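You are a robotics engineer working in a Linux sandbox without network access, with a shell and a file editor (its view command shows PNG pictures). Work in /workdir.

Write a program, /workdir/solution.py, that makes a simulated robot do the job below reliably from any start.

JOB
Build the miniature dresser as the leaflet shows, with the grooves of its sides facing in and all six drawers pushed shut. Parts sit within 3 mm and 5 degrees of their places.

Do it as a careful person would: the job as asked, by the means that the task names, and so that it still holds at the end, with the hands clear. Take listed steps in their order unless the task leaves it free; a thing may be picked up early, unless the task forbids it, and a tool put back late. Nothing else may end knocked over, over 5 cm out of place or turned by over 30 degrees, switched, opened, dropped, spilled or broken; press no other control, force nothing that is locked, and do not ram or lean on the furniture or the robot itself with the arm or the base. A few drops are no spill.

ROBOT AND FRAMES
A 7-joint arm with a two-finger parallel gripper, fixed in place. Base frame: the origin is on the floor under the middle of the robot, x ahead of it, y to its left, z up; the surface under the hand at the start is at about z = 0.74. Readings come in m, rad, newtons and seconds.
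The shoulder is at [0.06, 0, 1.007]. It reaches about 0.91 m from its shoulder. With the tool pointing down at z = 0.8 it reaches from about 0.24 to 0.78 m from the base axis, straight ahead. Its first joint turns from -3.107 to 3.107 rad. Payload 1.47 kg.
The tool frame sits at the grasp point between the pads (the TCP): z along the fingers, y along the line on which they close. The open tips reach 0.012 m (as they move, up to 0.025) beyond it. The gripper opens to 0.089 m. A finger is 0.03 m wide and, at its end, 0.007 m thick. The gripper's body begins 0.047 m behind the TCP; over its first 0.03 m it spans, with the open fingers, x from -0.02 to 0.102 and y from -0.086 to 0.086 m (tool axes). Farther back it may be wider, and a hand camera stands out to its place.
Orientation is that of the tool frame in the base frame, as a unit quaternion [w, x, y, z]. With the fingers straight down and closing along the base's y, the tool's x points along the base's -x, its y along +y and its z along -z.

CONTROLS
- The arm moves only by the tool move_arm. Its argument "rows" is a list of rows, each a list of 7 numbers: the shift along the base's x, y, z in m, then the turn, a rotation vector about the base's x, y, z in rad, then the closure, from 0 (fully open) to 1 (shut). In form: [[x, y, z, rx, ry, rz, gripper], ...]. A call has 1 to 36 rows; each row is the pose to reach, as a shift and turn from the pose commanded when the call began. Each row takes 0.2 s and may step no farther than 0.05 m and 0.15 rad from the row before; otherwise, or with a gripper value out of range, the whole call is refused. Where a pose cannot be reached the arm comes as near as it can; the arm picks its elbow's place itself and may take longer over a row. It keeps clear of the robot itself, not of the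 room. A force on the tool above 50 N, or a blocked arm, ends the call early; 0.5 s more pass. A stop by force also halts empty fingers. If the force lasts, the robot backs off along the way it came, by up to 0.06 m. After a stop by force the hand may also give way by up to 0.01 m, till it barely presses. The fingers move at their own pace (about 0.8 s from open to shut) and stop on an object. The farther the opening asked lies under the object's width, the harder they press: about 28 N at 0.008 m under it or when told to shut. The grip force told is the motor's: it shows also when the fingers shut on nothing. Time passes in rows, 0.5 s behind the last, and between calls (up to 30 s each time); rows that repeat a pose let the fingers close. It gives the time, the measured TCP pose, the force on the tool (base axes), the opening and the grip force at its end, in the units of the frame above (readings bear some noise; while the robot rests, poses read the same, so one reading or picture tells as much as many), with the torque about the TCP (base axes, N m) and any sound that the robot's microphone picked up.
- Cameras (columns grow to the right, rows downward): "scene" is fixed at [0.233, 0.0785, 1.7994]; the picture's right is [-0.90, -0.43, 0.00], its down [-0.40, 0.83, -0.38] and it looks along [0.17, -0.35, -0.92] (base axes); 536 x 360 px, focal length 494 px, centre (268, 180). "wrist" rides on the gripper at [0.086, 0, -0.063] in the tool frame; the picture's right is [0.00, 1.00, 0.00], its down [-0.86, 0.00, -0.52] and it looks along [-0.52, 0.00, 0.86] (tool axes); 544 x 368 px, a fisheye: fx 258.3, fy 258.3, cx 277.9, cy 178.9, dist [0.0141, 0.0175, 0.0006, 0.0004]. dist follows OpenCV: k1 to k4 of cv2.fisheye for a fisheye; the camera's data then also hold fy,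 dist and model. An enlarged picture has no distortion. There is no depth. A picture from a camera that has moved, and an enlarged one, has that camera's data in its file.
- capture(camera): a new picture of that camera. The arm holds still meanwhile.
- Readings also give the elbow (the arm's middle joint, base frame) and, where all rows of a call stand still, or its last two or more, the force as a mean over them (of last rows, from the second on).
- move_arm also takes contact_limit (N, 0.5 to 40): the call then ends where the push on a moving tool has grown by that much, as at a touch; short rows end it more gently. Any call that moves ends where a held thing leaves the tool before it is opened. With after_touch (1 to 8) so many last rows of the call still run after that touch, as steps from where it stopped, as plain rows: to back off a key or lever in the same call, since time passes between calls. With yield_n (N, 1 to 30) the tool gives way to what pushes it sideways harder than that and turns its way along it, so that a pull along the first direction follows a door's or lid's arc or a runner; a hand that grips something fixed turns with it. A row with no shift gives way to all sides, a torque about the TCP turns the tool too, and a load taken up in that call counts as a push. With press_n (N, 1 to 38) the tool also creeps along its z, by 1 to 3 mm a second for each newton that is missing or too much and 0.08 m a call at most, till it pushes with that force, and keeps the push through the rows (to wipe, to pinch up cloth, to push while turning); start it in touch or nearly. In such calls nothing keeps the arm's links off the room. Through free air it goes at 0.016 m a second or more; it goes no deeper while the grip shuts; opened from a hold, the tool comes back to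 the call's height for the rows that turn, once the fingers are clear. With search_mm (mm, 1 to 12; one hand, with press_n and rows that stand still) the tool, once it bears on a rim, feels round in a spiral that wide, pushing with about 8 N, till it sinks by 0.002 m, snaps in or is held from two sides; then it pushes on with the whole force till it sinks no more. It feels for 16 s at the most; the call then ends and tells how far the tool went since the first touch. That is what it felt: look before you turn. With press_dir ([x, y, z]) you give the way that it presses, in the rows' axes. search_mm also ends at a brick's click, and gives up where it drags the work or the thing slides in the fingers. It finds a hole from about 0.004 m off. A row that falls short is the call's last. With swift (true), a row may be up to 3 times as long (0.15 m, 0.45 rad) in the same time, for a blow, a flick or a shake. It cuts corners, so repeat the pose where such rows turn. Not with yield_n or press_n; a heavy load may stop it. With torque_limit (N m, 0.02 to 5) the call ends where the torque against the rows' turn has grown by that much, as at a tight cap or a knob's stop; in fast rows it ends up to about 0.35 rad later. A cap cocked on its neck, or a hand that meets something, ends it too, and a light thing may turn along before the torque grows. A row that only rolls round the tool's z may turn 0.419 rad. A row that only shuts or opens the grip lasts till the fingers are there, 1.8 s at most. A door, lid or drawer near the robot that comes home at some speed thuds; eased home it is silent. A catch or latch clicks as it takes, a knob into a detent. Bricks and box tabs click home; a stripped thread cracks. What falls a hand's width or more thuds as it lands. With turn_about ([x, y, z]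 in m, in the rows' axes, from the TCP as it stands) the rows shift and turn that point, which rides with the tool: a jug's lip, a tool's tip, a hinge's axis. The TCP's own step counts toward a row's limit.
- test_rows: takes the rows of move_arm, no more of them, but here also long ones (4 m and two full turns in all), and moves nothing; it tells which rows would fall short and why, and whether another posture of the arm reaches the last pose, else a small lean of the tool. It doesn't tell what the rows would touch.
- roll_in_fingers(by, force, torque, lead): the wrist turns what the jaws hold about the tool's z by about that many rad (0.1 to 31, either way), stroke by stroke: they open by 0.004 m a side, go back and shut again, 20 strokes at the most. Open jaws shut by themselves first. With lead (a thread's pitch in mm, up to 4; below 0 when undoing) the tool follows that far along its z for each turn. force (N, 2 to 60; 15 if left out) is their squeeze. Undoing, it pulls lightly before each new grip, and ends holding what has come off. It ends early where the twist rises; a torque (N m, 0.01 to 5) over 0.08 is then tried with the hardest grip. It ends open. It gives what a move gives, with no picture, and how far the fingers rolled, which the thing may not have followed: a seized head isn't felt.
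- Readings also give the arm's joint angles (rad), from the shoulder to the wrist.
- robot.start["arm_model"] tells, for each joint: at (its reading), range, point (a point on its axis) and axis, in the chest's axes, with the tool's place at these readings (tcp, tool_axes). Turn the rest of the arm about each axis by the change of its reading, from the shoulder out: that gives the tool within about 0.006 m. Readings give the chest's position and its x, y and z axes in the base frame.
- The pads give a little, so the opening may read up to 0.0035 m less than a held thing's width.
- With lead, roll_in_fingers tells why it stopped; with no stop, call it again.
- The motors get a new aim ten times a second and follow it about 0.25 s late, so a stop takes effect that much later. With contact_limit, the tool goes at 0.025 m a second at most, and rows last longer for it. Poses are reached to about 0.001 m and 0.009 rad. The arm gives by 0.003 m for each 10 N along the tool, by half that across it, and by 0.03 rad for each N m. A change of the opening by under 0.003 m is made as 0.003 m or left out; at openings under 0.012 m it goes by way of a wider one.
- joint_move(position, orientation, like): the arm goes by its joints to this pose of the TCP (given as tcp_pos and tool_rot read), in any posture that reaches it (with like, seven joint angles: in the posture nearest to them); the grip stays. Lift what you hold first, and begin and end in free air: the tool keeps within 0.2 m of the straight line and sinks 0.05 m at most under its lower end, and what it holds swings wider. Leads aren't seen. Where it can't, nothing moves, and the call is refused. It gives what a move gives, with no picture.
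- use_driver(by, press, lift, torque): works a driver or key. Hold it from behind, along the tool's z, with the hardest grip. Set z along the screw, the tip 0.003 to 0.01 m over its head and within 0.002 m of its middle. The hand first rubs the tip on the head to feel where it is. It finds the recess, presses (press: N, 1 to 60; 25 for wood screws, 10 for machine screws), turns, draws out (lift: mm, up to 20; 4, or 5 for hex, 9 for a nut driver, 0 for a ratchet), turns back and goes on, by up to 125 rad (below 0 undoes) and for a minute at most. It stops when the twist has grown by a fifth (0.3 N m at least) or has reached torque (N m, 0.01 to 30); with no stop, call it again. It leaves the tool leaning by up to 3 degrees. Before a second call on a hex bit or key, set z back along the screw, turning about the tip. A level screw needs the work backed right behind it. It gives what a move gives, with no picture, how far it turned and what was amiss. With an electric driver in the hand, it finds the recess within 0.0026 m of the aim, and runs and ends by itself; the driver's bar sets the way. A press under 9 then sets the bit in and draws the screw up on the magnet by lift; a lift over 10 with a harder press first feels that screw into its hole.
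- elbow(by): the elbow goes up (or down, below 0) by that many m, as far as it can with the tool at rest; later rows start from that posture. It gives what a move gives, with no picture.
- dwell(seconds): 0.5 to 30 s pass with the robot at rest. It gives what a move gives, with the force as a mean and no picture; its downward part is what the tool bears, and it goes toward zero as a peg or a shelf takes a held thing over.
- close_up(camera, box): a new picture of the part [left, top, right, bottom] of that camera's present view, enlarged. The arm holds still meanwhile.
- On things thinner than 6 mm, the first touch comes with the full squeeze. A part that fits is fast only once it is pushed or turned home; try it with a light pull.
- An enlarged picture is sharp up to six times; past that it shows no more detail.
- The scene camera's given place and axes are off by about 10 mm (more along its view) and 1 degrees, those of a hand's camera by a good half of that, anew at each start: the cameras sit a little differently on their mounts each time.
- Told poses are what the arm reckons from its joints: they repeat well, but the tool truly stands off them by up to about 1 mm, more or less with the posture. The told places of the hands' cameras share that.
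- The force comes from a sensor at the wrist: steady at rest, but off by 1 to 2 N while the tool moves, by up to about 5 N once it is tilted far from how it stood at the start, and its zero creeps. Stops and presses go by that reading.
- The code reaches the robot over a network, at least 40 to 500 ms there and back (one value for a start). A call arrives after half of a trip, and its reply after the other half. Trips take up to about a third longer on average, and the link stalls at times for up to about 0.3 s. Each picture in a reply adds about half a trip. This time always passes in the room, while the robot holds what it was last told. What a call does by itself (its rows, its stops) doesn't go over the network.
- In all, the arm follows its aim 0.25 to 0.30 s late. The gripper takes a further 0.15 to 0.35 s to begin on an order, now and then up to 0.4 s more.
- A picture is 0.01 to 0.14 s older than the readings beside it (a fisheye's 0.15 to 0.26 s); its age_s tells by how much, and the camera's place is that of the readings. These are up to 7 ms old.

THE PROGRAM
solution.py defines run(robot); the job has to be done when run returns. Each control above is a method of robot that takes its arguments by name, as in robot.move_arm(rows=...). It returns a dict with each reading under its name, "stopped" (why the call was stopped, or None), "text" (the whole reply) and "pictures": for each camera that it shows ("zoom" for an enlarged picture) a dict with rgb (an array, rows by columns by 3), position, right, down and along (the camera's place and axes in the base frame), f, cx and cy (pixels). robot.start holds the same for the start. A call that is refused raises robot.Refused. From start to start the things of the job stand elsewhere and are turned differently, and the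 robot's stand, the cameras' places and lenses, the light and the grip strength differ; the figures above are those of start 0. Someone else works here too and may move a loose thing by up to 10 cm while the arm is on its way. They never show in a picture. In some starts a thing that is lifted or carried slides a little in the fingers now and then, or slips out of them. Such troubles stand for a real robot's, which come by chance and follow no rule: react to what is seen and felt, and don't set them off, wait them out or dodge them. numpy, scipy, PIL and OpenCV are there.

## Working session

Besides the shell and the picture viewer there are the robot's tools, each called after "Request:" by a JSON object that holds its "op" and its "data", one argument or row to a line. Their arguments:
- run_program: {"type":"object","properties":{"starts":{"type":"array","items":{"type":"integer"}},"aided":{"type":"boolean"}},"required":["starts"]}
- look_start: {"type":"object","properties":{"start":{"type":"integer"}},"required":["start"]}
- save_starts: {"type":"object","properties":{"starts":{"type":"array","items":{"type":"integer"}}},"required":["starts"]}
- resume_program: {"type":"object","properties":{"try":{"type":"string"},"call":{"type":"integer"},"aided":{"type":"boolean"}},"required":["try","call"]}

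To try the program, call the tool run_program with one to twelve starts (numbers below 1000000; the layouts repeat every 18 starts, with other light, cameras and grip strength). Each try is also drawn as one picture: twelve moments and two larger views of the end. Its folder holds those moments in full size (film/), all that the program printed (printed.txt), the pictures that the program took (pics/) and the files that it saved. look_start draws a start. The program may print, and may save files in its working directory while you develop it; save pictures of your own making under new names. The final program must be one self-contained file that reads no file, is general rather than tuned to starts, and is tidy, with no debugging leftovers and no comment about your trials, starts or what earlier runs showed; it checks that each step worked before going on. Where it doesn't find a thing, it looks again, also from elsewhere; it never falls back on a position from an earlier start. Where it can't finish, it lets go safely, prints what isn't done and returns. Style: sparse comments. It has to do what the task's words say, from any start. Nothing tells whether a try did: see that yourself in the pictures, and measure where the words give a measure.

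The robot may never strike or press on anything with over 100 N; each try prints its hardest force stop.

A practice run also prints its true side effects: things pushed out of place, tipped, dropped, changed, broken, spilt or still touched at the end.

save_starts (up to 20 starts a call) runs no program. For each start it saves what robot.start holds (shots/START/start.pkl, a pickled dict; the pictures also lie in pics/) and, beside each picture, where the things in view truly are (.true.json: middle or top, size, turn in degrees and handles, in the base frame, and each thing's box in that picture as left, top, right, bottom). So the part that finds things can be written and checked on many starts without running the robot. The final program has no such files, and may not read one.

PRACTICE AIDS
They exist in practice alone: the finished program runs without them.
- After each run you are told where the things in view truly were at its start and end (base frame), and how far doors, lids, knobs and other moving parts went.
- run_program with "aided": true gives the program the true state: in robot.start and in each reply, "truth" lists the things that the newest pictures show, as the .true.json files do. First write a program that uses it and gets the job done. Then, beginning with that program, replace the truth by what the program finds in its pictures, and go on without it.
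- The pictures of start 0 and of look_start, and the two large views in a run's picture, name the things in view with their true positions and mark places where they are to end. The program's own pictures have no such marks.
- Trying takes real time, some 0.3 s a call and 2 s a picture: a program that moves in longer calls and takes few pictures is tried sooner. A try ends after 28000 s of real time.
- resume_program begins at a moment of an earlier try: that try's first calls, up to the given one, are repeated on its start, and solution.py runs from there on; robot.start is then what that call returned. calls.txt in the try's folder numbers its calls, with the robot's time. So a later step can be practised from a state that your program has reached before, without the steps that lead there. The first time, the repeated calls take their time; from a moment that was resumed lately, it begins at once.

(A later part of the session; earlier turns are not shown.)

```bash
cd /workdir && ls && wc -l src/*.py dev/*.py && cat src/10_geom.py src/20_parts.py src/25_kinds.py
```

```text
dev
mk.sh
pics
runs
shots
solution.py
src
start0
tmp
  157 src/10_geom.py
   72 src/20_parts.py
   75 src/25_kinds.py
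  166 src/30_vision.py
   96 src/35_search.py
  155 src/40_arm.py
  158 src/50_bench.py
   39 src/60_scout.py
  184 src/70_job.py
   39 dev/exp1.py
   21 dev/exp2.py
   39 dev/exp3.py
    7 dev/exp4.py
   97 dev/explib.py
   19 dev/plan_test.py
    4 dev/resume.py
   74 dev/shapes_fit.py
   89 dev/wrap.py
 1491 total
"""Builds the miniature dresser: finds each part in pictures, fits it by sight and touch, and checks it."""
import itertools

import cv2
import numpy as np
from scipy.optimize import least_squares
from scipy.spatial import ConvexHull
from scipy.spatial.transform import Rotation

MM = 0.001
DEG = np.pi / 180
inv = np.linalg.inv
norm = np.linalg.norm


# ---------------------------------------------------------------- frames

def frame(rot=None, pos=(0, 0, 0)):
    m = np.eye(4)
    if rot is not None:
        m[:3, :3] = rot
    m[:3, 3] = pos
    return m


def shift(x=0.0, y=0.0, z=0.0):
    """A translation given in mm."""
    return frame(pos=(x * MM, y * MM, z * MM))


def turn(axis, degrees):
    return frame(Rotation.from_euler(axis, degrees, degrees=True).as_matrix())


def twist(d):
    return frame(cv2.Rodrigues(np.array(d[3:6], float))[0], d[:3])


def rotvec(m):
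    return Rotation.from_matrix(m[:3, :3]).as_rotvec()


def apply(m, points):
    return points @ m[:3, :3].T + m[:3, 3]


def gap(a, b):
    """Distance (mm) and angle (degrees) between two poses."""
    d = inv(a) @ b
    return norm(d[:3, 3]) / MM, norm(rotvec(d)) / DEG


def level(m):
    return frame(pos=m[:3, 3]) @ turn("z", np.arctan2(m[1, 0], m[0, 0]) / DEG)


def spread(*values):
    """Three lengths in mm and three angles in degrees, as a vector in m and rad."""
    return np.array(values, float) * np.repeat([MM, DEG], 3)


# ---------------------------------------------------------------- solids

class Solid:
    """A convex solid through rectangular sections (place along the axis, then the two other ranges; mm)."""

    def __init__(self, axis, *sections):
        rings = np.array([[np.insert([u[i], v[j]], axis, at) for i, j in ((0, 0), (1, 0), (1, 1), (0, 1))]
                          for at, u, v in sections], float) * MM
        self.points = rings.reshape(-1, 3)
        self.edges = np.array([(r[i - 1], r[i]) for r in rings for i in range(4)]
                              + [(a[i], b[i]) for a, b in zip(rings, rings[1:]) for i in range(4)])
        self.planes = np.unique(ConvexHull(self.points).equations.round(7), axis=0)

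    def depth(self, points):
        """Negative inside; outside it is a lower bound of the distance."""
        return (points @ self.planes[:, :3].T + self.planes[:, 3]).max(axis=-1)

    def span(self, eye, points, grow):
        """Where each ray from the eye (0) to its point (1) enters and leaves the solid."""
        room = grow - self.planes[:, :3] @ eye - self.planes[:, 3]
        rate = (points - eye) @ self.planes[:, :3].T
        t = room / np.where(np.abs(rate) < 1e-12, 1e-12, rate)
        return np.where(rate <= -1e-12, t, 0).max(axis=1), np.where(rate > -1e-12, t, 1).min(axis=1).clip(None, 1)


def pm(width, middle=0.0):
    return middle - width / 2, middle + width / 2


def box(x, y, z):
    return Solid(2, (z[0], x, y), (z[1], x, y))


class Body:
    """Convex solids less holes."""

    def __init__(self, solids, holes=()):
        self.solids, self.holes = list(solids), list(holes)
        self.corners = np.vstack([s.points for s in self.solids])
        self.low, self.high = self.corners.min(axis=0), self.corners.max(axis=0)
        self.middle = (self.low + self.high) / 2
        self.radius = norm(self.corners - self.middle, axis=1).max()

    def distance(self, points):
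        """A lower bound of the points' least distance from the solids, in mm."""
        near = points[((points > self.low - 0.03) & (points < self.high + 0.03)).all(axis=1)]
        return min(30.0, *(s.depth(near).min() / MM for s in self.solids)) if len(near) else 30.0

    def contains(self, points):
        inside = np.any([s.depth(points) < 1e-7 for s in self.solids], axis=0)
        for hole in self.holes:
            inside &= hole.depth(points) > 0
        return inside

    def hides(self, eye, points):
        """Which points this body hides from the eye (all in its own frame)."""
        hidden = np.zeros(len(points), bool)
        cuts = [h.span(eye, points, 0.05 * MM) for h in self.holes]
        for solid in self.solids:
            a, b = solid.span(eye, points, -0.05 * MM)
            inside = b - a
            for c, d in cuts:
                inside = inside - (np.minimum(b, d) - np.maximum(a, c)).clip(0)
            hidden |= inside > 1e-4
        return hidden


class Shape(Body):
    """A body with short edge pieces for matching against pictures, and surface points for clearance."""

    def __init__(self, solids, holes=()):
        super().__init__(solids, holes)
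        segments = np.vstack([s.edges for s in self.solids + self.holes])
        lengths = norm(segments[:, 1] - segments[:, 0], axis=1)
        counts = np.ceil(lengths / MM - 1e-6).astype(int)
        edge = np.repeat(np.arange(len(counts)), counts)
        rank = np.concatenate([np.arange(n) for n in counts])
        share = (rank + 0.5) / counts[edge]
        along = (segments[edge, 1] - segments[edge, 0]) / lengths[edge, None]
        points = segments[edge, 0] + along * (share * lengths[edge])[:, None]
        u = np.cross(along, [0.36, 0.48, 0.8])
        u /= norm(u, axis=1)[:, None]
        angles = np.arange(32) * np.pi / 16 + 0.05
        around = u[:, None] * np.cos(angles)[:, None] + np.cross(along, u)[:, None] * np.sin(angles)[:, None]
        wood = self.contains(points[:, None] + 0.08 * MM * around)
        bend = np.abs(wood.mean(axis=1) - 0.5) * 360
        keep = (bend > 15) & (bend < 170)
        keep &= np.isin(np.arange(len(keep)), np.unique(points.round(6), axis=0, return_index=True)[1])
        self.points, self.along, self.around, self.wood = points[keep], along[keep], around[keep], wood[keep]
        self.rank, self.bend = (rank - counts[edge] // 2)[keep], bend[keep]
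        self.edge, self.share = edge[keep], share[keep]
        grid = np.stack(np.meshgrid(*(np.linspace(a, b, 2 + int((b - a) / (6 * MM)))
                                      for a, b in zip(self.low, self.high))), axis=-1).reshape(-1, 3)
        self.skin = np.vstack([self.corners, self.points[self.rank % 4 == 0], grid[self.contains(grid)]])


# ---------------------------------------------------------------- the kit and the hand (mm)
# The dresser's frame lies in the middle of the base's top: x to the right, y to the back, z up.

WORKTOP, BOARD, TABLE = 740.0, -20.0, -29.0
HEIGHT, GROOVES, GROOVE = 90.2, (29.5, 61.2), 5.1
DOWN = frame([[0, -1, 0], [-1, 0, 0], [0, 0, -1]])
CAMERA = frame([[0, -0.856, -0.517], [1, 0, 0], [0, -0.517, 0.856]], (0.086, 0, -0.063))


def panel(thick, faces):
    return Shape([box(pm(thick), pm(48), (0, HEIGHT)),
                  Solid(2, (-12.8, pm(thick - 4), pm(28)), (-9.8, pm(thick), pm(32)), (0, pm(thick), pm(32))),
                  Solid(2, (HEIGHT, pm(thick), pm(20)), (HEIGHT + 7, pm(thick), pm(20)),
                        (HEIGHT + 10, pm(thick - 4), pm(16)))],
                 [box(pm(3, s * (thick - 3) / 2), pm(48), pm(GROOVE, z)) for s in faces for z in GROOVES])


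def rail():
    xs = np.linspace(-62, 62, 13)
    tops = 16.4 + 4.6 * np.cos(xs * np.pi / 62)
    return Shape([Solid(0, (a, pm(5), (0, h)), (b, pm(5), (0, k))) for a, b, h, k in zip(xs, xs[1:], tops, tops[1:])]
                 + [Solid(2, (-8, pm(11.4, x), pm(2.4)), (-6, pm(14, x), pm(5)), (0, pm(14, x), pm(5)))
                    for x in (-31, 31)])


MORTISES = ((-61, 8.5), (0, 10.5), (61, 8.5))
BASE = Shape([box(pm(148), pm(66), (BOARD, 0))],
             [box(pm(w, x), pm(32.5, -3), (-14, 0)) for x, w in MORTISES] + [box(pm(130.6), pm(4.5, 23.6), (-12, 0))])
SIDE, DIVIDER, RAIL = panel(8, [1]), panel(10, [-1, 1]), rail()
BACK = Shape([Solid(2, (0, pm(128.3), pm(2.3)), (1.6, pm(130), pm(4)), (100.4, pm(130), pm(4)),
                    (102, pm(130), pm(2.3)))])
TOP = Shape([box(pm(144), pm(58), (0, 9))],
            [box(pm(w, x), pm(20.5, -2), (0, 9)) for x, w in MORTISES]
            + [box(pm(14.5, x), pm(5.5, 19), (0, 9)) for x in (-31, 31)])
SHELF = Shape([Solid(1, (-24, pm(55), pm(2.1)), (-22.2, pm(57.4), pm(4.5)), (22.2, pm(57.4), pm(4.5)),
                     (24, pm(55), pm(2.1)))])
DRAWER = Shape([Solid(1, (-24, pm(51), (0, 26)), (21.75, pm(51), (0, 26)), (24, pm(48), (1.5, 24.5)))],
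               [box(pm(45), (-19.1, 19.4), (3, 26))])
KNOB = Shape([box(pm(8), (-32, -24), pm(8, 13))])
LEAFLET = Solid(2, (TABLE, pm(640), (110, 320)), (275, pm(640), (275, 320)))


def tip(opening):
    """How far the fingertips reach beyond the TCP at this opening."""
    return np.sqrt(55 ** 2 - (opening / 2 - 9) ** 2) - 30


class Hand(Body):
    """Fingers, gripper, camera and wrist at one opening, in the tool's frame."""

    made = {}

    def __init__(self, opening):
        end, solids = tip(opening), []
        for s in (-1, 1):
            def out(a, b):
                return sorted((s * (opening / 2 + a), s * (opening / 2 + b)))
            solids += [box(pm(30), out(0, 7), (end - 20, end)), box(pm(30), out(0, 13), (end - 42, end - 20)),
                       box(pm(36), out(2, 19), (-50, end - 39)), box(pm(24), out(2, 34), (-62, end - 52))]
        self.fingers = Body(solids)
        super().__init__(solids + [box(pm(40), pm(max(110, opening + 84)), (-77, -47)),
                                   box((20, 102), pm(44), (-90, -47)), box(pm(84), pm(120), (-150, -77)),
                                   box(pm(130), pm(130), (-320, -150))])

    @classmethod
    def at(cls, opening):
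        key = round(opening)
        if key not in cls.made:
            cls.made[key] = cls(key)
        return cls.made[key]


class Grasp:
    """A hold on a part: the middle of the pads, the camera's side (0 is the front) and the lean towards it."""

    def __init__(self, pads, side, lean, width, cost=0.0):
        self.width, self.cost = width, cost
        self.pose = shift(*pads) @ turn("z", side) @ DOWN @ turn("y", -lean) @ shift(z=10 - tip(width))


class Kind:
    """A sort of part: its shape, the turns that leave it the same, and the ways to hold it."""

    def __init__(self, name, shape, same="", grasps=(), extra=None):
        self.name, self.shape, self.grasps = name, shape, list(grasps)
        self.bulk = Shape(shape.solids + extra.solids, shape.holes) if extra else shape
        centre = frame(pos=shape.middle)
        self.same = [np.eye(4)] + [centre @ turn(axis, 180) @ inv(centre) for axis in same]


def edge_grasps():
    return [Grasp((0, 0, HEIGHT - 22), side, lean, 48, abs(lean) / 25)
            for side in (90, 270) for lean in (0, 12, -12, 25, -25, 45, -45)]


KINDS = {k.name: k for k in (
    Kind("base", BASE),
    Kind("side", SIDE, "", edge_grasps()),
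    Kind("divider", DIVIDER, "z", edge_grasps()),
    Kind("back", BACK, "xyz", [Grasp((x, 0, 87), side, lean, 4, abs(lean) / 25 + (x * (180 - side) < 0) / 2)
                               for x in (-31, 31) for side in (90, 270) for lean in (0, 12, -12, 22, -22)]),
    Kind("top", TOP, "", [Grasp((0, 0, 8), side, lean, 58, abs(lean) / 15)
                          for side in (90, 270) for lean in (0, 10, -10)]),
    Kind("shelf", SHELF, "xyz", [Grasp((0, -25, 5.3), 0, lean, 57.4, abs(lean - 10) / 10) for lean in (10, 6, 14)]),
    Kind("drawer", DRAWER, "", [Grasp((0, -21, z), 0, lean, 51, abs(lean - 15) / 15)
                                for lean, z in ((15, 18), (8, 17), (25, 19.5), (35, 20.5))], KNOB),
    Kind("rail", RAIL, "z", [Grasp((0, 0, 15), side, lean, 5, abs(lean) / 20)
                             for side in (90, 270) for lean in (0, 12, -12)]))}


class Slot:
    """Where a part belongs. It engages `stroke` mm before its seat and is let go `left` mm before it."""

    def __init__(self, name, seat, stroke, left=0.0, aside=0.0):
        self.name, self.kind, self.seat = name, KINDS[name.split()[-1]], seat
        self.stroke, self.left, self.aside = stroke, left, aside
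        self.out = np.array([0, -1, 0] if left else [0, 0, 1])

    def at(self, out, aside=0.0):
        return shift(*(self.out * out + [0, aside, 0])) @ self.seat


COLUMNS = (("left", -31), ("right", 31))
FLOORS = (0.0, *(z + 2.0 for z in GROOVES))
SLOTS = ([Slot("left side", shift(-61, -3), 12.8), Slot("right side", shift(61, -3) @ turn("z", 180), 12.8),
          Slot("divider", shift(0, -3), 12.8), Slot("back", shift(0, 23.6, -12), 12, aside=4),
          Slot("top", shift(0, -1, HEIGHT), 10)]
         + [Slot(f"{level} {column} shelf", shift(x, -3, z), 48, 17, -6)
            for level, z in zip(("lower", "upper"), GROOVES) for column, x in COLUMNS]
         + [Slot(f"{level} {column} drawer", shift(x, -3, z + 0.4), 48, 23, -10)
            for level, z in zip(("bottom", "middle", "upper"), FLOORS) for column, x in COLUMNS]
         + [Slot("rail", shift(0, 18, HEIGHT + 9), 8)])


class Part:
    def __init__(self, kind, pose):
        self.kind, self.pose, self.slot = kind, pose, None

    @property
    def centre(self):
        return apply(self.pose, self.kind.shape.middle)

    @property
    def corners(self):
        return apply(self.pose, self.kind.bulk.corners)
```

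```bash
cd /workdir && cat src/30_vision.py src/35_search.py
```

```text
# ---------------------------------------------------------------- pictures

class View:
    """A picture with its camera's pose in the base frame and, for the wrist camera, the tool's."""

    def __init__(self, picture, tool=None, opening=0.0):
        self.rgb, self.tool, self.opening = picture["rgb"], tool, opening
        self.f, self.centre = picture["f"], np.array([picture["cx"], picture["cy"]]) - 0.5
        self.fisheye = np.array(picture["dist"]) if picture.get("model") == "fisheye" else None
        rot = Rotation.from_matrix(np.c_[picture["right"], picture["down"], picture["along"]]).as_matrix()
        self.told = self.pose = frame(rot, picture["position"])
        self.size = np.array(self.rgb.shape[1::-1])
        self.smooth = cv2.GaussianBlur(self.rgb.astype(np.float32), (0, 0), 0.7)

    def mounted(self, error):
        """The camera's pose once the error of its mount (tool frame) is allowed for."""
        return self.tool @ error @ inv(self.tool) @ self.told

    def pixels(self, points):
        """Pixels of points given in the camera's frame."""
        if self.fisheye is None:
            return points[:, :2] / points[:, 2:].clip(1e-3) * self.f + self.centre
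        r = norm(points[:, :2], axis=1).clip(1e-9)
        t = np.arctan2(r, points[:, 2])
        t = t * (1 + sum(k * t ** (2 * i + 2) for i, k in enumerate(self.fisheye)))
        return points[:, :2] * (t / r)[:, None] * self.f + self.centre

    def project(self, points):
        return self.pixels(apply(inv(self.pose), np.atleast_2d(points)))

    def within(self, pixels, margin=3):
        ok = ((pixels > margin) & (pixels < self.size - 1 - margin)).all(axis=-1)
        if self.fisheye is not None:
            ok &= norm(pixels - self.centre, axis=-1) < 1.05 * self.f
        return ok

    def sample(self, pixels):
        flat = pixels.reshape(pixels.shape[0], -1, 2).astype(np.float32)
        colours = cv2.remap(self.smooth, flat, None, cv2.INTER_LINEAR, borderMode=cv2.BORDER_REPLICATE)
        return colours.reshape(*pixels.shape[:-1], 3)


class Trace:
    """The visible edge pieces of a shape in one view, with the picture's edges found across each."""

    def __init__(self, view, shape, seen_from, covers, reach):
        self.view, self.reach = view, reach
        eye = inv(seen_from)[:3, 3]
        pixels = view.pixels(apply(seen_from, shape.points))
        step = view.pixels(apply(seen_from, shape.points + MM * shape.along)) - pixels
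        scale = norm(step, axis=1)
        stride = np.round(7 / scale.clip(0.3)).clip(1).astype(int)
        index = np.flatnonzero((shape.rank % stride == 0) & (scale > 0.25) & view.within(pixels))
        index = index[~shape.hides(eye, shape.points[index])]
        for other, seen in covers:
            back = inv(seen)
            index = index[~other.hides(back[:3, 3], apply(back @ seen_from, shape.points[index]))]
        self.index, self.points, self.pixels = index, shape.points[index], pixels[index]
        tangent = step[index] / scale[index, None]
        self.normal = tangent[:, ::-1] * [-1, 1]
        beyond = np.einsum("nkd,nd->nk", shape.around[index], self.points - eye).argmax(axis=1)
        outline = ~shape.wood[index, beyond]
        self.weight = np.where(outline, 1.0, np.where(shape.bend[index] > 50, 0.6, 0.3))
        self.weight *= np.where(shape.wood[index].mean(axis=1) > 0.5, 0.4, 1.0)
        self.strength = self.place = np.zeros((0, 2 * reach + 1))
        if len(index):
            self.scan(tangent, np.minimum(3.0, 0.5 * (scale * stride)[index]))

    def scan(self, tangent, half):
        offsets = np.arange(-self.reach - 2, self.reach + 3)
        grid = (self.pixels[:, None, None] + offsets[:, None, None] * self.normal[:, None, None]
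                + np.linspace(-1, 1, 5)[:, None] * (tangent * half[:, None])[:, None, None])
        colour = self.view.sample(grid).mean(axis=2)
        slope = norm(colour[:, 2:] - colour[:, :-2], axis=2)
        level = (colour[:, 2:] + colour[:, :-2]).mean(axis=2) / 2
        left, mid, right = slope[:, :-2], slope[:, 1:-1], slope[:, 2:]
        contrast = (mid - 1.5).clip(0) / (level[:, 1:-1] + 25)
        peak = (mid > left) & (mid >= right) & self.view.within(grid[:, 2:-2, 2], 1)
        self.strength = peak * contrast ** 2 / (contrast ** 2 + 0.09 ** 2)
        self.place = offsets[2:-2] + peak * 0.5 * (right - left) / (2 * mid - left - right).clip(1e-6)

    def offsets(self, seen_from):
        return ((self.view.pixels(apply(seen_from, self.points)) - self.pixels) * self.normal).sum(axis=1)


class Fit:
    """Fits parameters to pictures. Each sight is (view, shape, parameters -> pose in the camera, covers)."""

    def __init__(self, sights, sigma, start=None, search=True):
        self.sights, self.sigma = sights, np.asarray(sigma, float)
        self.d = np.zeros(len(self.sigma)) if start is None else np.array(start, float)
        self.support, self.count, self.error = 0.0, 0, self.sigma
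        if search and self.trace(None):
            self.search()
            if self.trace(6):
                self.search(0.25)
        for widths in ((2.5, 1.8, 1.3), (1.3, 1.0, 0.8, 0.8)):
            if self.trace(7):
                for width in widths:
                    self.refine(width)

    def trace(self, reach):
        """Looks across the edges as they now lie, and takes their motion as linear in the parameters."""
        traces, rates = [], []
        nudges = 0.01 * np.diag(self.sigma)
        if reach is None:
            if not self.trace(1):
                return False
            reach = int(np.clip(3 * np.percentile(norm(self.rate, axis=1), 90), 6, 90))
        for view, shape, seen_from, covers in self.sights:
            t = Trace(view, shape, seen_from(self.d), covers, reach)
            traces.append(t)
            rates.append(np.transpose([t.offsets(seen_from(self.d + n)) for n in nudges]) * 100)
        self.traces, self.reach, self.rate, self.at = traces, reach, np.vstack(rates), self.d / self.sigma
        self.strength, self.place = np.vstack([t.strength for t in traces]), np.vstack([t.place for t in traces])
        self.weight = np.concatenate([t.weight for t in traces])
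        self.count = len(self.weight)
        return self.count >= 8

    def table(self, width):
        """For each edge piece and offset, how well a picture edge bears it out."""
        best = self.strength.copy()
        for k in range(1, int(2.5 * width) + 1):
            fade = np.exp(-0.5 * (k / width) ** 2)
            best[:, k:] = np.maximum(best[:, k:], fade * self.strength[:, :-k])
            best[:, :-k] = np.maximum(best[:, :-k], fade * self.strength[:, k:])
        return np.pad(best * self.weight[:, None], ((0, 0), (1, 1))).astype(np.float32)

    def search(self, size=1.0):
        """Random search that narrows down on several of its best guesses at once."""
        rng = np.random.default_rng(0)
        rows = np.arange(0, self.count, 1 + self.count // 350)
        rate, n = self.rate[rows], len(self.at)
        gain, axes = np.linalg.eigh(rate.T @ rate / len(rows))
        pixels = np.sqrt(gain.clip(1e-9))
        width = max(1.0, min(self.reach / 8, size * pixels.max() / 2.5))
        steps = np.minimum(1.3 * size, self.reach / 2 / pixels)
        seeds, each = self.at[None], 6000
        while True:
            guesses = seeds[:, None] + (rng.normal(size=(len(seeds), each, n)) * steps) @ axes.T
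            guesses = np.vstack([seeds, guesses.reshape(-1, n)])
            cells = np.rint((guesses - self.at) @ rate.T).astype(int).clip(-self.reach - 1, self.reach + 1)
            score = self.table(width)[rows, cells + self.reach + 1].sum(axis=1) / self.weight[rows].sum()
            order = np.argsort(0.004 * (guesses ** 2).sum(axis=1) - score)[:300]
            seeds = guesses[order[:1]]
            for g in guesses[order]:
                if len(seeds) < 10 and norm((seeds - g) @ axes * pixels, axis=1).min() > 1.5 * width:
                    seeds = np.vstack([seeds, g])
            if width < 0.8:
                break
            steps, each, width = np.minimum(0.7 * size, 0.8 * width / pixels), 350, 0.75 * width
        self.d = seeds[0] * self.sigma

    def refine(self, width):
        x = self.d / self.sigma
        miss = self.place - (self.rate @ (x - self.at))[:, None]
        vote = self.strength * np.exp(-0.5 * (miss / width) ** 2)
        best = np.arange(self.count), vote.argmax(axis=1)
        self.miss, self.vote = miss[best], vote[best]
        w = self.vote * self.weight / 2.0 ** 2
        information = self.rate.T @ (self.rate * w[:, None]) + np.eye(len(x))
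        self.d = (x + np.linalg.solve(information, self.rate.T @ (w * self.miss) - x)) * self.sigma
        self.error = np.sqrt(np.diag(inv(information))) * self.sigma
        self.support = float(self.vote @ self.weight / self.weight.sum())


# ---------------------------------------------------------------- finding things

class Template:
    """A shape's edges as seen from above, when it rests on the board with this turn and this far (mm) above it."""

    LAYER = 4.5

    def __init__(self, shape, rot, lift=0.0):
        corners = apply(rot, shape.corners)
        middle = apply(rot, shape.middle)
        self.rest = frame(pos=(-middle[0], -middle[1], (BOARD + lift) * MM - corners[:, 2].min())) @ rot
        eyes = [apply(inv(self.rest), np.array([0.13 * np.cos(a), 0.13 * np.sin(a), 0.33])) for a in np.arange(8) * 0.785]
        index = np.flatnonzero((shape.rank % (6 if shape.radius > 0.05 else 5) == 0) & (shape.bend > 40))
        seen = np.mean([~shape.hides(eye, shape.points[index]) for eye in eyes], axis=0)
        seen *= np.where(shape.wood[index].mean(axis=1) > 0.5, 0.4, 1.0)
        index, seen = index[seen > 0.3], seen[seen > 0.3]
        points, along = apply(self.rest, shape.points[index]) / MM, shape.along[index] @ rot[:3, :3].T
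        self.upright = np.abs(along[:, 2]) > 0.8
        layer = (points[:, 2] - BOARD) / self.LAYER
        self.layer = np.rint(np.where(self.upright, 4 * np.rint(layer / 4), layer)).astype(int)
        self.points, self.angle = points[:, :2], np.arctan2(along[:, 1], along[:, 0])
        self.weight, self.radius = seen / seen.sum(), norm(self.points, axis=1).max()


class Chart:
    """The edges of several views laid onto level planes over an area (mm, in the frame `home`)."""

    def __init__(self, views, home, area, pitch=2.0):
        self.views, self.home, self.pitch, self.layers = views, home, pitch, {}
        self.xs, self.ys = (np.arange(a, b, pitch) for a, b in area)
        self.tensors = [self.tensor(view) for view in views]

    def tensor(self, view):
        """For each pixel: how surely it lies on an edge, times the edge's direction; and whether it counts."""
        height = view.pose[2, 3] - self.home[2, 3]
        scale = view.f * MM * max(0.5, -view.pose[2, 2]) / height
        light = np.log(view.smooth + 25)
        gx, gy = (cv2.Sobel(light, cv2.CV_32F, *order, scale=0.25) for order in ((1, 0), (0, 1)))
        tensor = np.dstack([(a * b).mean(axis=2) for a, b in ((gx, gx), (gx, gy), (gy, gy))])
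        tensor /= tensor[..., :1] + tensor[..., 2:] + 0.07 ** 2
        tensor = cv2.GaussianBlur(tensor, (0, 0), max(0.4, 0.45 * self.pitch * scale))
        valid = view.within(np.dstack(np.meshgrid(*map(np.arange, view.size)))).astype(np.uint8)
        for solid in Hand.at(view.opening).fingers.solids if view.tool is not None else ():
            outline = view.project(apply(view.tool, solid.points)).clip(-3000, 3000).astype(np.int32)
            cv2.fillConvexPoly(valid, cv2.convexHull(outline), 0)
        return np.dstack([tensor, cv2.erode(valid, np.ones((7, 7)))]).astype(np.float32)

    def layer(self, index):
        """Evidence at one height: for level edges (two maps, by twice their angle) and for upright ones."""
        if index not in self.layers:
            x, y = np.meshgrid(self.xs, self.ys)
            points = np.stack([x, y, 0 * x + BOARD + index * Template.LAYER], axis=-1) * MM
            total, count = np.zeros((3, *x.shape), np.float32), 0.1
            for view, tensor in zip(self.views, self.tensors):
                pixels = view.project(apply(self.home, points.reshape(-1, 3))).reshape(*x.shape, 2)
                pixels = pixels.clip(-1e4, 1e4).astype(np.float32)
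                a, b, c, valid = np.moveaxis(cv2.remap(tensor, pixels, None, cv2.INTER_LINEAR), -1, 0)
                (uy, vy), (ux, vx) = (np.moveaxis(np.gradient(pixels, axis=k), -1, 0) for k in (0, 1))
                xx, xy, yy = (a * p * r + b * (p * s + q * r) + c * q * s
                              for p, q, r, s in ((ux, vx, ux, vx), (ux, vx, uy, vy), (uy, vy, uy, vy)))
                gain = valid * (a + c) / (xx + yy + 1e-9)
                cos, sin = (yy - xx) * gain, -2 * xy * gain
                eye = apply(inv(self.home), view.pose[:3, 3]) / MM
                ray = 2 * np.arctan2(y - eye[1], x - eye[0])
                total += [cos, sin, cos * np.cos(ray) + sin * np.sin(ray)]
                count = count + valid
            self.layers[index] = (total / count).astype(np.float32)
        return self.layers[index]

    def find(self, template, count):
        """The best places for a template, as (score, pose)."""
        edge = int(template.radius / self.pitch) + 2
        maps = {k: np.pad(self.layer(k), ((0, 0), (edge, edge), (edge, edge))) for k in set(template.layer)}
        rows, columns = len(self.ys), len(self.xs)
        best, yaws = np.full((rows, columns), -1, np.float32), np.zeros((rows, columns))
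        for yaw in np.linspace(0, 2 * np.pi, 4 * int(template.radius / self.pitch + 1), endpoint=False):
            rot = np.array([[np.cos(yaw), -np.sin(yaw)], [np.sin(yaw), np.cos(yaw)]])
            cells = np.rint(template.points @ rot.T / self.pitch).astype(int) + edge
            angle = 2 * (template.angle + yaw)
            gains = np.c_[np.cos(angle), np.sin(angle), 0 * angle]
            gains = np.where(template.upright[:, None], [0, 0, 1], gains) * template.weight[:, None]
            score = np.zeros((rows, columns), np.float32)
            for (i, j), layer, gain in zip(cells, template.layer, gains):
                for k in np.flatnonzero(np.abs(gain) > 0.1 * np.abs(gain).max()):
                    cv2.scaleAdd(maps[layer][k, j:j + rows, i:i + columns], gain[k], score, score)
            yaws[score > best] = yaw
            best = np.maximum(best, score)
        found = []
        for _ in range(count):
            j, i = np.unravel_index(best.argmax(), best.shape)
            pose = self.home @ shift(self.xs[i], self.ys[j]) @ turn("z", yaws[j, i] / DEG) @ template.rest
            found.append((float(best[j, i]), pose))
            cv2.circle(best, (int(i), int(j)), int(22 / self.pitch), -1, -1)
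        return found
```

```bash
cd /workdir && cat src/40_arm.py src/50_bench.py
```

```text
# ---------------------------------------------------------------- the arm

class Trouble(Exception):
    """A step didn't work out; the caller looks again and retries."""


class Chain:
    """The arm's kinematics, for choosing postures."""

    def __init__(self, start):
        model = start["arm_model"]
        chest = frame(np.transpose(start["chest axes"]), start["chest position"])
        self.at, (self.low, self.high) = np.array(model["at"]), np.transpose(model["range"])
        self.points, self.axes = apply(chest, np.array(model["point"])), np.array(model["axis"]) @ chest[:3, :3].T
        self.axes /= norm(self.axes, axis=1)[:, None]
        self.tool = chest @ frame(Rotation.from_matrix(np.transpose(model["tool_axes"])).as_matrix(), model["tcp"])
        self.shoulder = self.points[0]

    def forward(self, joints):
        m, points, axes = np.eye(4), [], []
        for point, axis, angle in zip(self.points, self.axes, joints - self.at):
            points.append(apply(m, point))
            axes.append(m[:3, :3] @ axis)
            rot = cv2.Rodrigues(axis * angle)[0]
            m = m @ frame(rot, point - rot @ point)
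        return m @ self.tool, np.array(points), np.array(axes)

    def solve(self, goal, seed, margin=0.1):
        """Joints for the pose, with the elbow as upright as the limits allow; None if out of reach."""
        low, high = self.low + margin, self.high - margin
        low[3] = 0.62
        q, lean = np.clip(seed, low, high), 0.004 * np.array([0, 0, 1, 0, 0.5, 0, 0])
        for _ in range(40):
            pose, points, axes = self.forward(q)
            miss = np.r_[goal[:3, 3] - pose[:3, 3], 0.3 * cv2.Rodrigues(goal[:3, :3] @ pose[:3, :3].T)[0][:, 0]]
            rates = np.vstack([np.cross(axes, pose[:3, 3] - points).T, 0.3 * axes.T, np.diag(lean)])
            wanted, free = np.r_[miss, -lean * q], np.ones(7, bool)
            for _ in range(3):
                j = rates * free
                d = np.linalg.solve(j.T @ j + 1e-4 * np.eye(7), j.T @ wanted)
                stuck = free & ((q <= low) & (d < 0) | (q >= high) & (d > 0))
                if not stuck.any():
                    break
                free &= ~stuck
            q = np.clip(q + d * min(1.0, 0.5 / max(np.abs(d).max(), 1e-9)), low, high)
            if np.abs(d).max() < 3e-3:
                break
        return q if norm(miss) < 2 * MM and abs(q[2]) < 1.3 else None

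    def postures(self, goal):
        wrist = goal[:3, 3] - 0.25 * goal[:3, 2] - self.shoulder
        if norm(wrist) > 0.75:
            return []
        seed = np.array([np.arctan2(wrist[1], wrist[0]), 0, 0, 1.6, 0, 1.5, 0])
        x = self.forward(seed)[0][:3, :3].T @ goal[:3, 0]
        roll = np.arctan2(x[1], x[0])
        rolls = [roll] if abs(roll) < 2.4 else [roll, roll - np.sign(roll) * 2 * np.pi]
        found = [self.solve(goal, np.r_[seed[:6], r]) for r in rolls]
        return sorted((q for q in found if q is not None), key=lambda q: abs(q[2]) + 0.5 * abs(q[6]))


def between(a, b, share):
    rot = cv2.Rodrigues(rotvec(b @ inv(a)) * share)[0]
    return frame(rot @ a[:3, :3], a[:3, 3] + (b[:3, 3] - a[:3, 3]) * share)


class Arm:
    def __init__(self, robot):
        self.robot, self.chain = robot, Chain(robot.start)
        self.closure, self.mount, self.lens = 0.0, np.eye(4), View(robot.start["pictures"]["wrist"])
        self.read(robot.start)
        self.aim = self.pose

    def read(self, reply):
        w, x, y, z = reply["tool_rot"]
        self.pose = frame(Rotation.from_quat([x, y, z, w]).as_matrix(), reply["tcp_pos"])
        self.opening = reply["gripper_width"] / MM
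        self.joints, self.force = np.array(reply["joint angles"]), np.array(reply["wrist_force"])
        self.stopped = reply["stopped"]

    def move(self, *legs, touch=None):
        """Straight moves; a leg is (pose, mm for each row). True if the last pose was reached."""
        path, last = [], self.aim
        for goal, pace in legs:
            length, angle = gap(last, goal)
            count = max(1, int(np.ceil(max(length / pace, angle / min(8.4, max(1.0, 0.4 * pace))))))
            path += [between(last, goal, (k + 1) / count) for k in range(count)]
            last = goal
        options = {"contact_limit": float(touch)} if touch else {}
        while path:
            part = list(itertools.takewhile(lambda p: gap(self.aim, p)[1] < 150, path[:36]))
            path = path[len(part):]
            rows = [[*(p[:3, 3] - self.aim[:3, 3]), *rotvec(p @ inv(self.aim)), self.closure] for p in part]
            self.read(self.robot.move_arm(rows=np.array(rows).tolist(), **options))
            self.aim = part[-1]
            length, angle = gap(self.aim, self.pose)
            if self.stopped or length > 5 or angle > 2.5:
                self.aim = self.pose
                return False
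        return True

    def go(self, goal, pace=30, **options):
        if not self.move((goal, pace), **options):
            raise Trouble(f"the arm didn't get there ({self.stopped or 'out of reach'})")

    def grip(self, opening):
        self.closure = float(np.clip(1 - opening / 88.9, 0, 1))
        self.move((self.aim, 1))

    def sweep(self, first, last):
        """The tool's poses on the direct way between two postures, a row apart at the most."""
        poses = [self.chain.forward(first + s * (last - first))[0] for s in np.linspace(0, 1, 21)]
        rows = np.cumsum([0] + [max(np.divide(gap(a, b), (40, 7.6))) for a, b in zip(poses, poses[1:])])
        shares = np.interp(np.linspace(0, rows[-1], int(rows[-1]) + 2), rows, np.linspace(0, 1, 21))
        return [self.chain.forward(first + s * (last - first))[0] for s in shares[1:-1]]

    def repose(self, joints):
        """Takes up the posture that was planned for the present pose, if the arm has strayed from it."""
        if np.abs(joints - self.joints).max() > 0.3:
            x, y, z, w = Rotation.from_matrix(self.aim[:3, :3]).as_quat().tolist()
            try:
                self.read(self.robot.joint_move(position=self.aim[:3, 3].tolist(), orientation=[w, x, y, z],
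                                                like=joints.tolist()))
            except self.robot.Refused:
                return
            if self.stopped:
                self.aim = self.pose

    def view(self, picture):
        view = View(picture, self.pose, self.opening)
        view.pose = view.mounted(self.mount)
        return view

    def settle(self):
        self.read(self.robot.dwell(seconds=0.5))

    def zoom(self, middle, half):
        half = np.minimum(np.clip(half, 46, 170), np.minimum(middle, self.lens.size - middle))
        area = np.rint(np.r_[middle - half, middle + half]).astype(int).tolist()
        return self.view(self.robot.close_up(camera="wrist", box=area)["pictures"]["zoom"])

    def look(self):
        """A wide picture of what lies before the wrist camera."""
        self.settle()
        return self.zoom(self.lens.centre, 135)

    def look_at(self, points, margin=6):
        """An enlarged wrist picture of these points, with a margin in mm."""
        self.settle()
        seen = apply(inv(self.pose @ self.mount @ CAMERA), points)
        pixels = self.lens.pixels(seen).clip([4, 4], self.lens.size - [5, 24])
        return self.zoom((pixels.min(axis=0) + pixels.max(axis=0)) / 2,
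                         np.ptp(pixels, axis=0).max() / 2 + self.lens.f * margin * MM / norm(seen, axis=1).min())


# ---------------------------------------------------------------- what stands where

class Bench:
    """The known parts, with clearance checks, routes and measurements."""

    def __init__(self, robot):
        self.robot, self.arm = robot, Arm(robot)
        self.base, self.parts = Part(KINDS["base"], np.eye(4)), []
        self.held, self.hold = None, np.eye(4)
        self.floor = BOARD

    @property
    def home(self):
        return self.base.pose

    @property
    def built(self):
        return [self.base] + [p for p in self.parts if p.slot]

    def cloud(self, *skip):
        ridge = np.linspace([-320, 275, 275], [320, 275, 275], 33) * MM
        return np.vstack([apply(self.home, ridge)] + [apply(p.pose, p.kind.bulk.skin) for p in [self.base] + self.parts
                                                      if p is not self.held and p not in skip])

    def clearance(self, body, pose, cloud):
        corners = apply(inv(self.home) @ pose, body.corners)
        return min(body.distance(apply(inv(pose), cloud)), corners[:, 2].min() / MM - self.floor,
                   LEAFLET.depth(corners).min() / MM)

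    def free(self, tool, cloud):
        """Clearance (mm) of the hand as it is now, and of what it holds, with the tool at this pose."""
        least = self.clearance(Hand.at(self.arm.opening), tool, cloud)
        return min(least, self.clearance(self.held.kind.bulk, tool @ self.hold, cloud)) if self.held else least

    # ------------------------------------------------------------ routes

    def perch(self, tool, joints, height, cloud):
        """A reachable pose at this height, over the given one or nearer to the robot, with a free way to it."""
        rise = self.home[2, 3] + height * MM - tool[2, 3]
        if rise <= 0:
            return tool, joints
        inward = np.r_[(self.arm.chain.shoulder - tool[:3, 3])[:2], 0]
        least = min(self.free(tool, cloud), 6) - 0.5
        for pull in (0, 0.3, 0.6, 1.0, -0.4):
            high = frame(pos=rise * (pull * inward / norm(inward) + [0, 0, 1])) @ tool
            posture = self.arm.chain.solve(high, joints)
            if posture is not None and np.abs(posture - joints).max() < 1.2 and all(
                    self.free(between(tool, high, s), cloud) > least for s in np.linspace(0.1, 1, 8)):
                return high, posture
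        return None

    def travel(self, goal, joints):
        """Rises as far as needed, swings over, and comes down to the goal."""
        arm, cloud = self.arm, self.cloud()
        if np.abs(joints - arm.joints).max() < 0.35 and all(
                self.free(between(arm.aim, goal, s), cloud) > 8 for s in np.linspace(0, 1, 8)):
            return arm.go(goal)
        for height in (40, 80, 120, 160, 200, 230, 260, 300, 340, 380):
            first, second = self.perch(arm.aim, arm.joints, height, cloud), self.perch(goal, joints, height, cloud)
            if not (first and second):
                continue
            way = [first[0], *arm.sweep(first[1], second[1]), second[0]]
            if all(self.free(pose, cloud) > 12 + 50 * s * (1 - s) for pose, s in zip(way, np.linspace(0, 1, len(way)))):
                if not arm.move((way[0], 30), *((pose, 48) for pose in way)):
                    raise Trouble(f"the arm was stopped on its way ({arm.stopped or 'out of reach'})")
                arm.repose(second[1])
                return arm.go(goal) if second[0] is not goal else None
        raise Trouble("there is no free way")

    def vantage(self, point, distance, side, lean):
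        """The tool's pose from which the camera looks at the point from this far."""
        rot = (self.home @ turn("z", side) @ DOWN @ turn("y", -lean))[:3, :3]
        return frame(rot, point - rot @ (CAMERA @ shift(z=distance))[:3, 3])

    def posture(self, goal):
        found = self.arm.chain.postures(goal)
        return min(found, key=lambda q: 4 * abs(q[2]) + np.abs(q - self.arm.joints).max()) if found else None

    def visit(self, goals):
        """Goes to the first of these poses that can be reached in free air."""
        cloud = self.cloud()
        for goal in goals:
            joints = self.posture(goal) if self.free(goal, cloud) > 15 else None
            if joints is not None and abs(joints[2]) < 0.5 and 0.8 < joints[3] < 2.8:
                try:
                    self.travel(goal, joints)
                    return True
                except Trouble:
                    pass
        return False

    def overlook(self, point, distance):
        """Brings the camera over a point, as upright as the reach allows and with little turning."""
        goals = [(tilt, self.vantage(point, distance, side, tilt - 31))
                 for tilt in (0, 10, 20, 30, 42) for side in range(0, 360, 30)]
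        goals.sort(key=lambda g: 5 * g[0] + gap(self.arm.aim, g[1])[1])
        return self.visit(goal for _, goal in goals)

    # ------------------------------------------------------------ measurements

    def covers(self, view, part):
        """The bodies that may hide this part in the view."""
        camera, eye, found = inv(view.pose), view.pose[:3, 3], []
        ray = part.centre - eye
        for other in ([] if part.kind is self.base.kind else [self.base]) + self.parts:
            share = np.clip((other.centre - eye) @ ray / (ray @ ray), 0, 1)
            if other is not part and (norm(eye + share * ray - other.centre)
                                      < other.kind.bulk.radius + share * part.kind.bulk.radius):
                found.append((other.kind.bulk, camera @ other.pose))
        if view.tool is not None:
            found.append((Hand.at(view.opening).fingers, camera @ view.tool))
        return found

    def fit(self, parts, views, pivot, sigma, search=True):
        """Fits these parts, as one rigid group, to the views; `motion` is how far they were off."""
        sights = [(view, part.kind.shape,
                   lambda d, a=inv(view.pose) @ pivot, b=inv(pivot) @ part.pose: a @ twist(d) @ b,
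                   self.covers(view, part)) for view in views for part in parts]
        fit = Fit(sights, spread(*sigma), search=search)
        fit.motion = pivot @ twist(fit.d) @ inv(pivot)
        return fit

    def measure(self, part, views, sigma):
        """Fits one part, with its doubts given in the dresser's axes."""
        fit = self.fit([part], views, frame(self.home[:3, :3], part.centre), sigma)
        fit.pose = fit.motion @ part.pose
        return fit

    def calibrate(self):
        """Looks at the base from all round, to learn its pose and how the camera truly sits on the hand."""
        views, seen = [], []
        for side, lean in ((90, -28), (45, 12), (0, -25), (-45, 12), (-90, -28), (-135, -10), (135, -10), (180, -28)):
            if len(views) < 5 and self.visit([self.vantage(self.home[:3, 3], 240, side, lean)]):
                view = self.arm.look_at(self.base.corners, 20)
                fit = self.measure(self.base, [view], (7, 7, 5, 1, 1, 1.5))
                if fit.support > 0.55:
                    views.append(view)
                    seen.append(apply(inv(view.pose) @ fit.pose, BASE.corners))
                    self.base.pose = level(between(self.home, fit.pose, 1 / len(views)))
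        if len(views) < 3:
            raise Trouble("the base can't be seen well")
        home = self.home
        sigma = np.concatenate([spread(10, 10, 10, 0.1, 0.1, 3), spread(6, 6, 6, 0.7, 0.7, 0.7)]
                               + [spread(0.25, 0.25, 0.25, 0.04, 0.04, 0.04)] * len(views))
        sights = [(view, BASE, lambda d, v=view, k=12 + 6 * i:
                   inv(v.mounted(twist(d[6:12] + d[k:k + 6]))) @ home @ twist(d[:6]), self.covers(view, self.base))
                  for i, view in enumerate(views)]

        def misses(x):
            pixels = [v.pixels(apply(pose(x * sigma), BASE.corners)) - v.pixels(corners)
                      for (v, _, pose, _), corners in zip(sights, seen)]
            return np.r_[np.ravel(pixels), x]

        fit = Fit(sights, sigma, least_squares(misses, 0 * sigma).x * sigma, search=False)
        self.base.pose, self.arm.mount = home @ twist(fit.d[:6]), twist(fit.d[6:12])
        return fit
```

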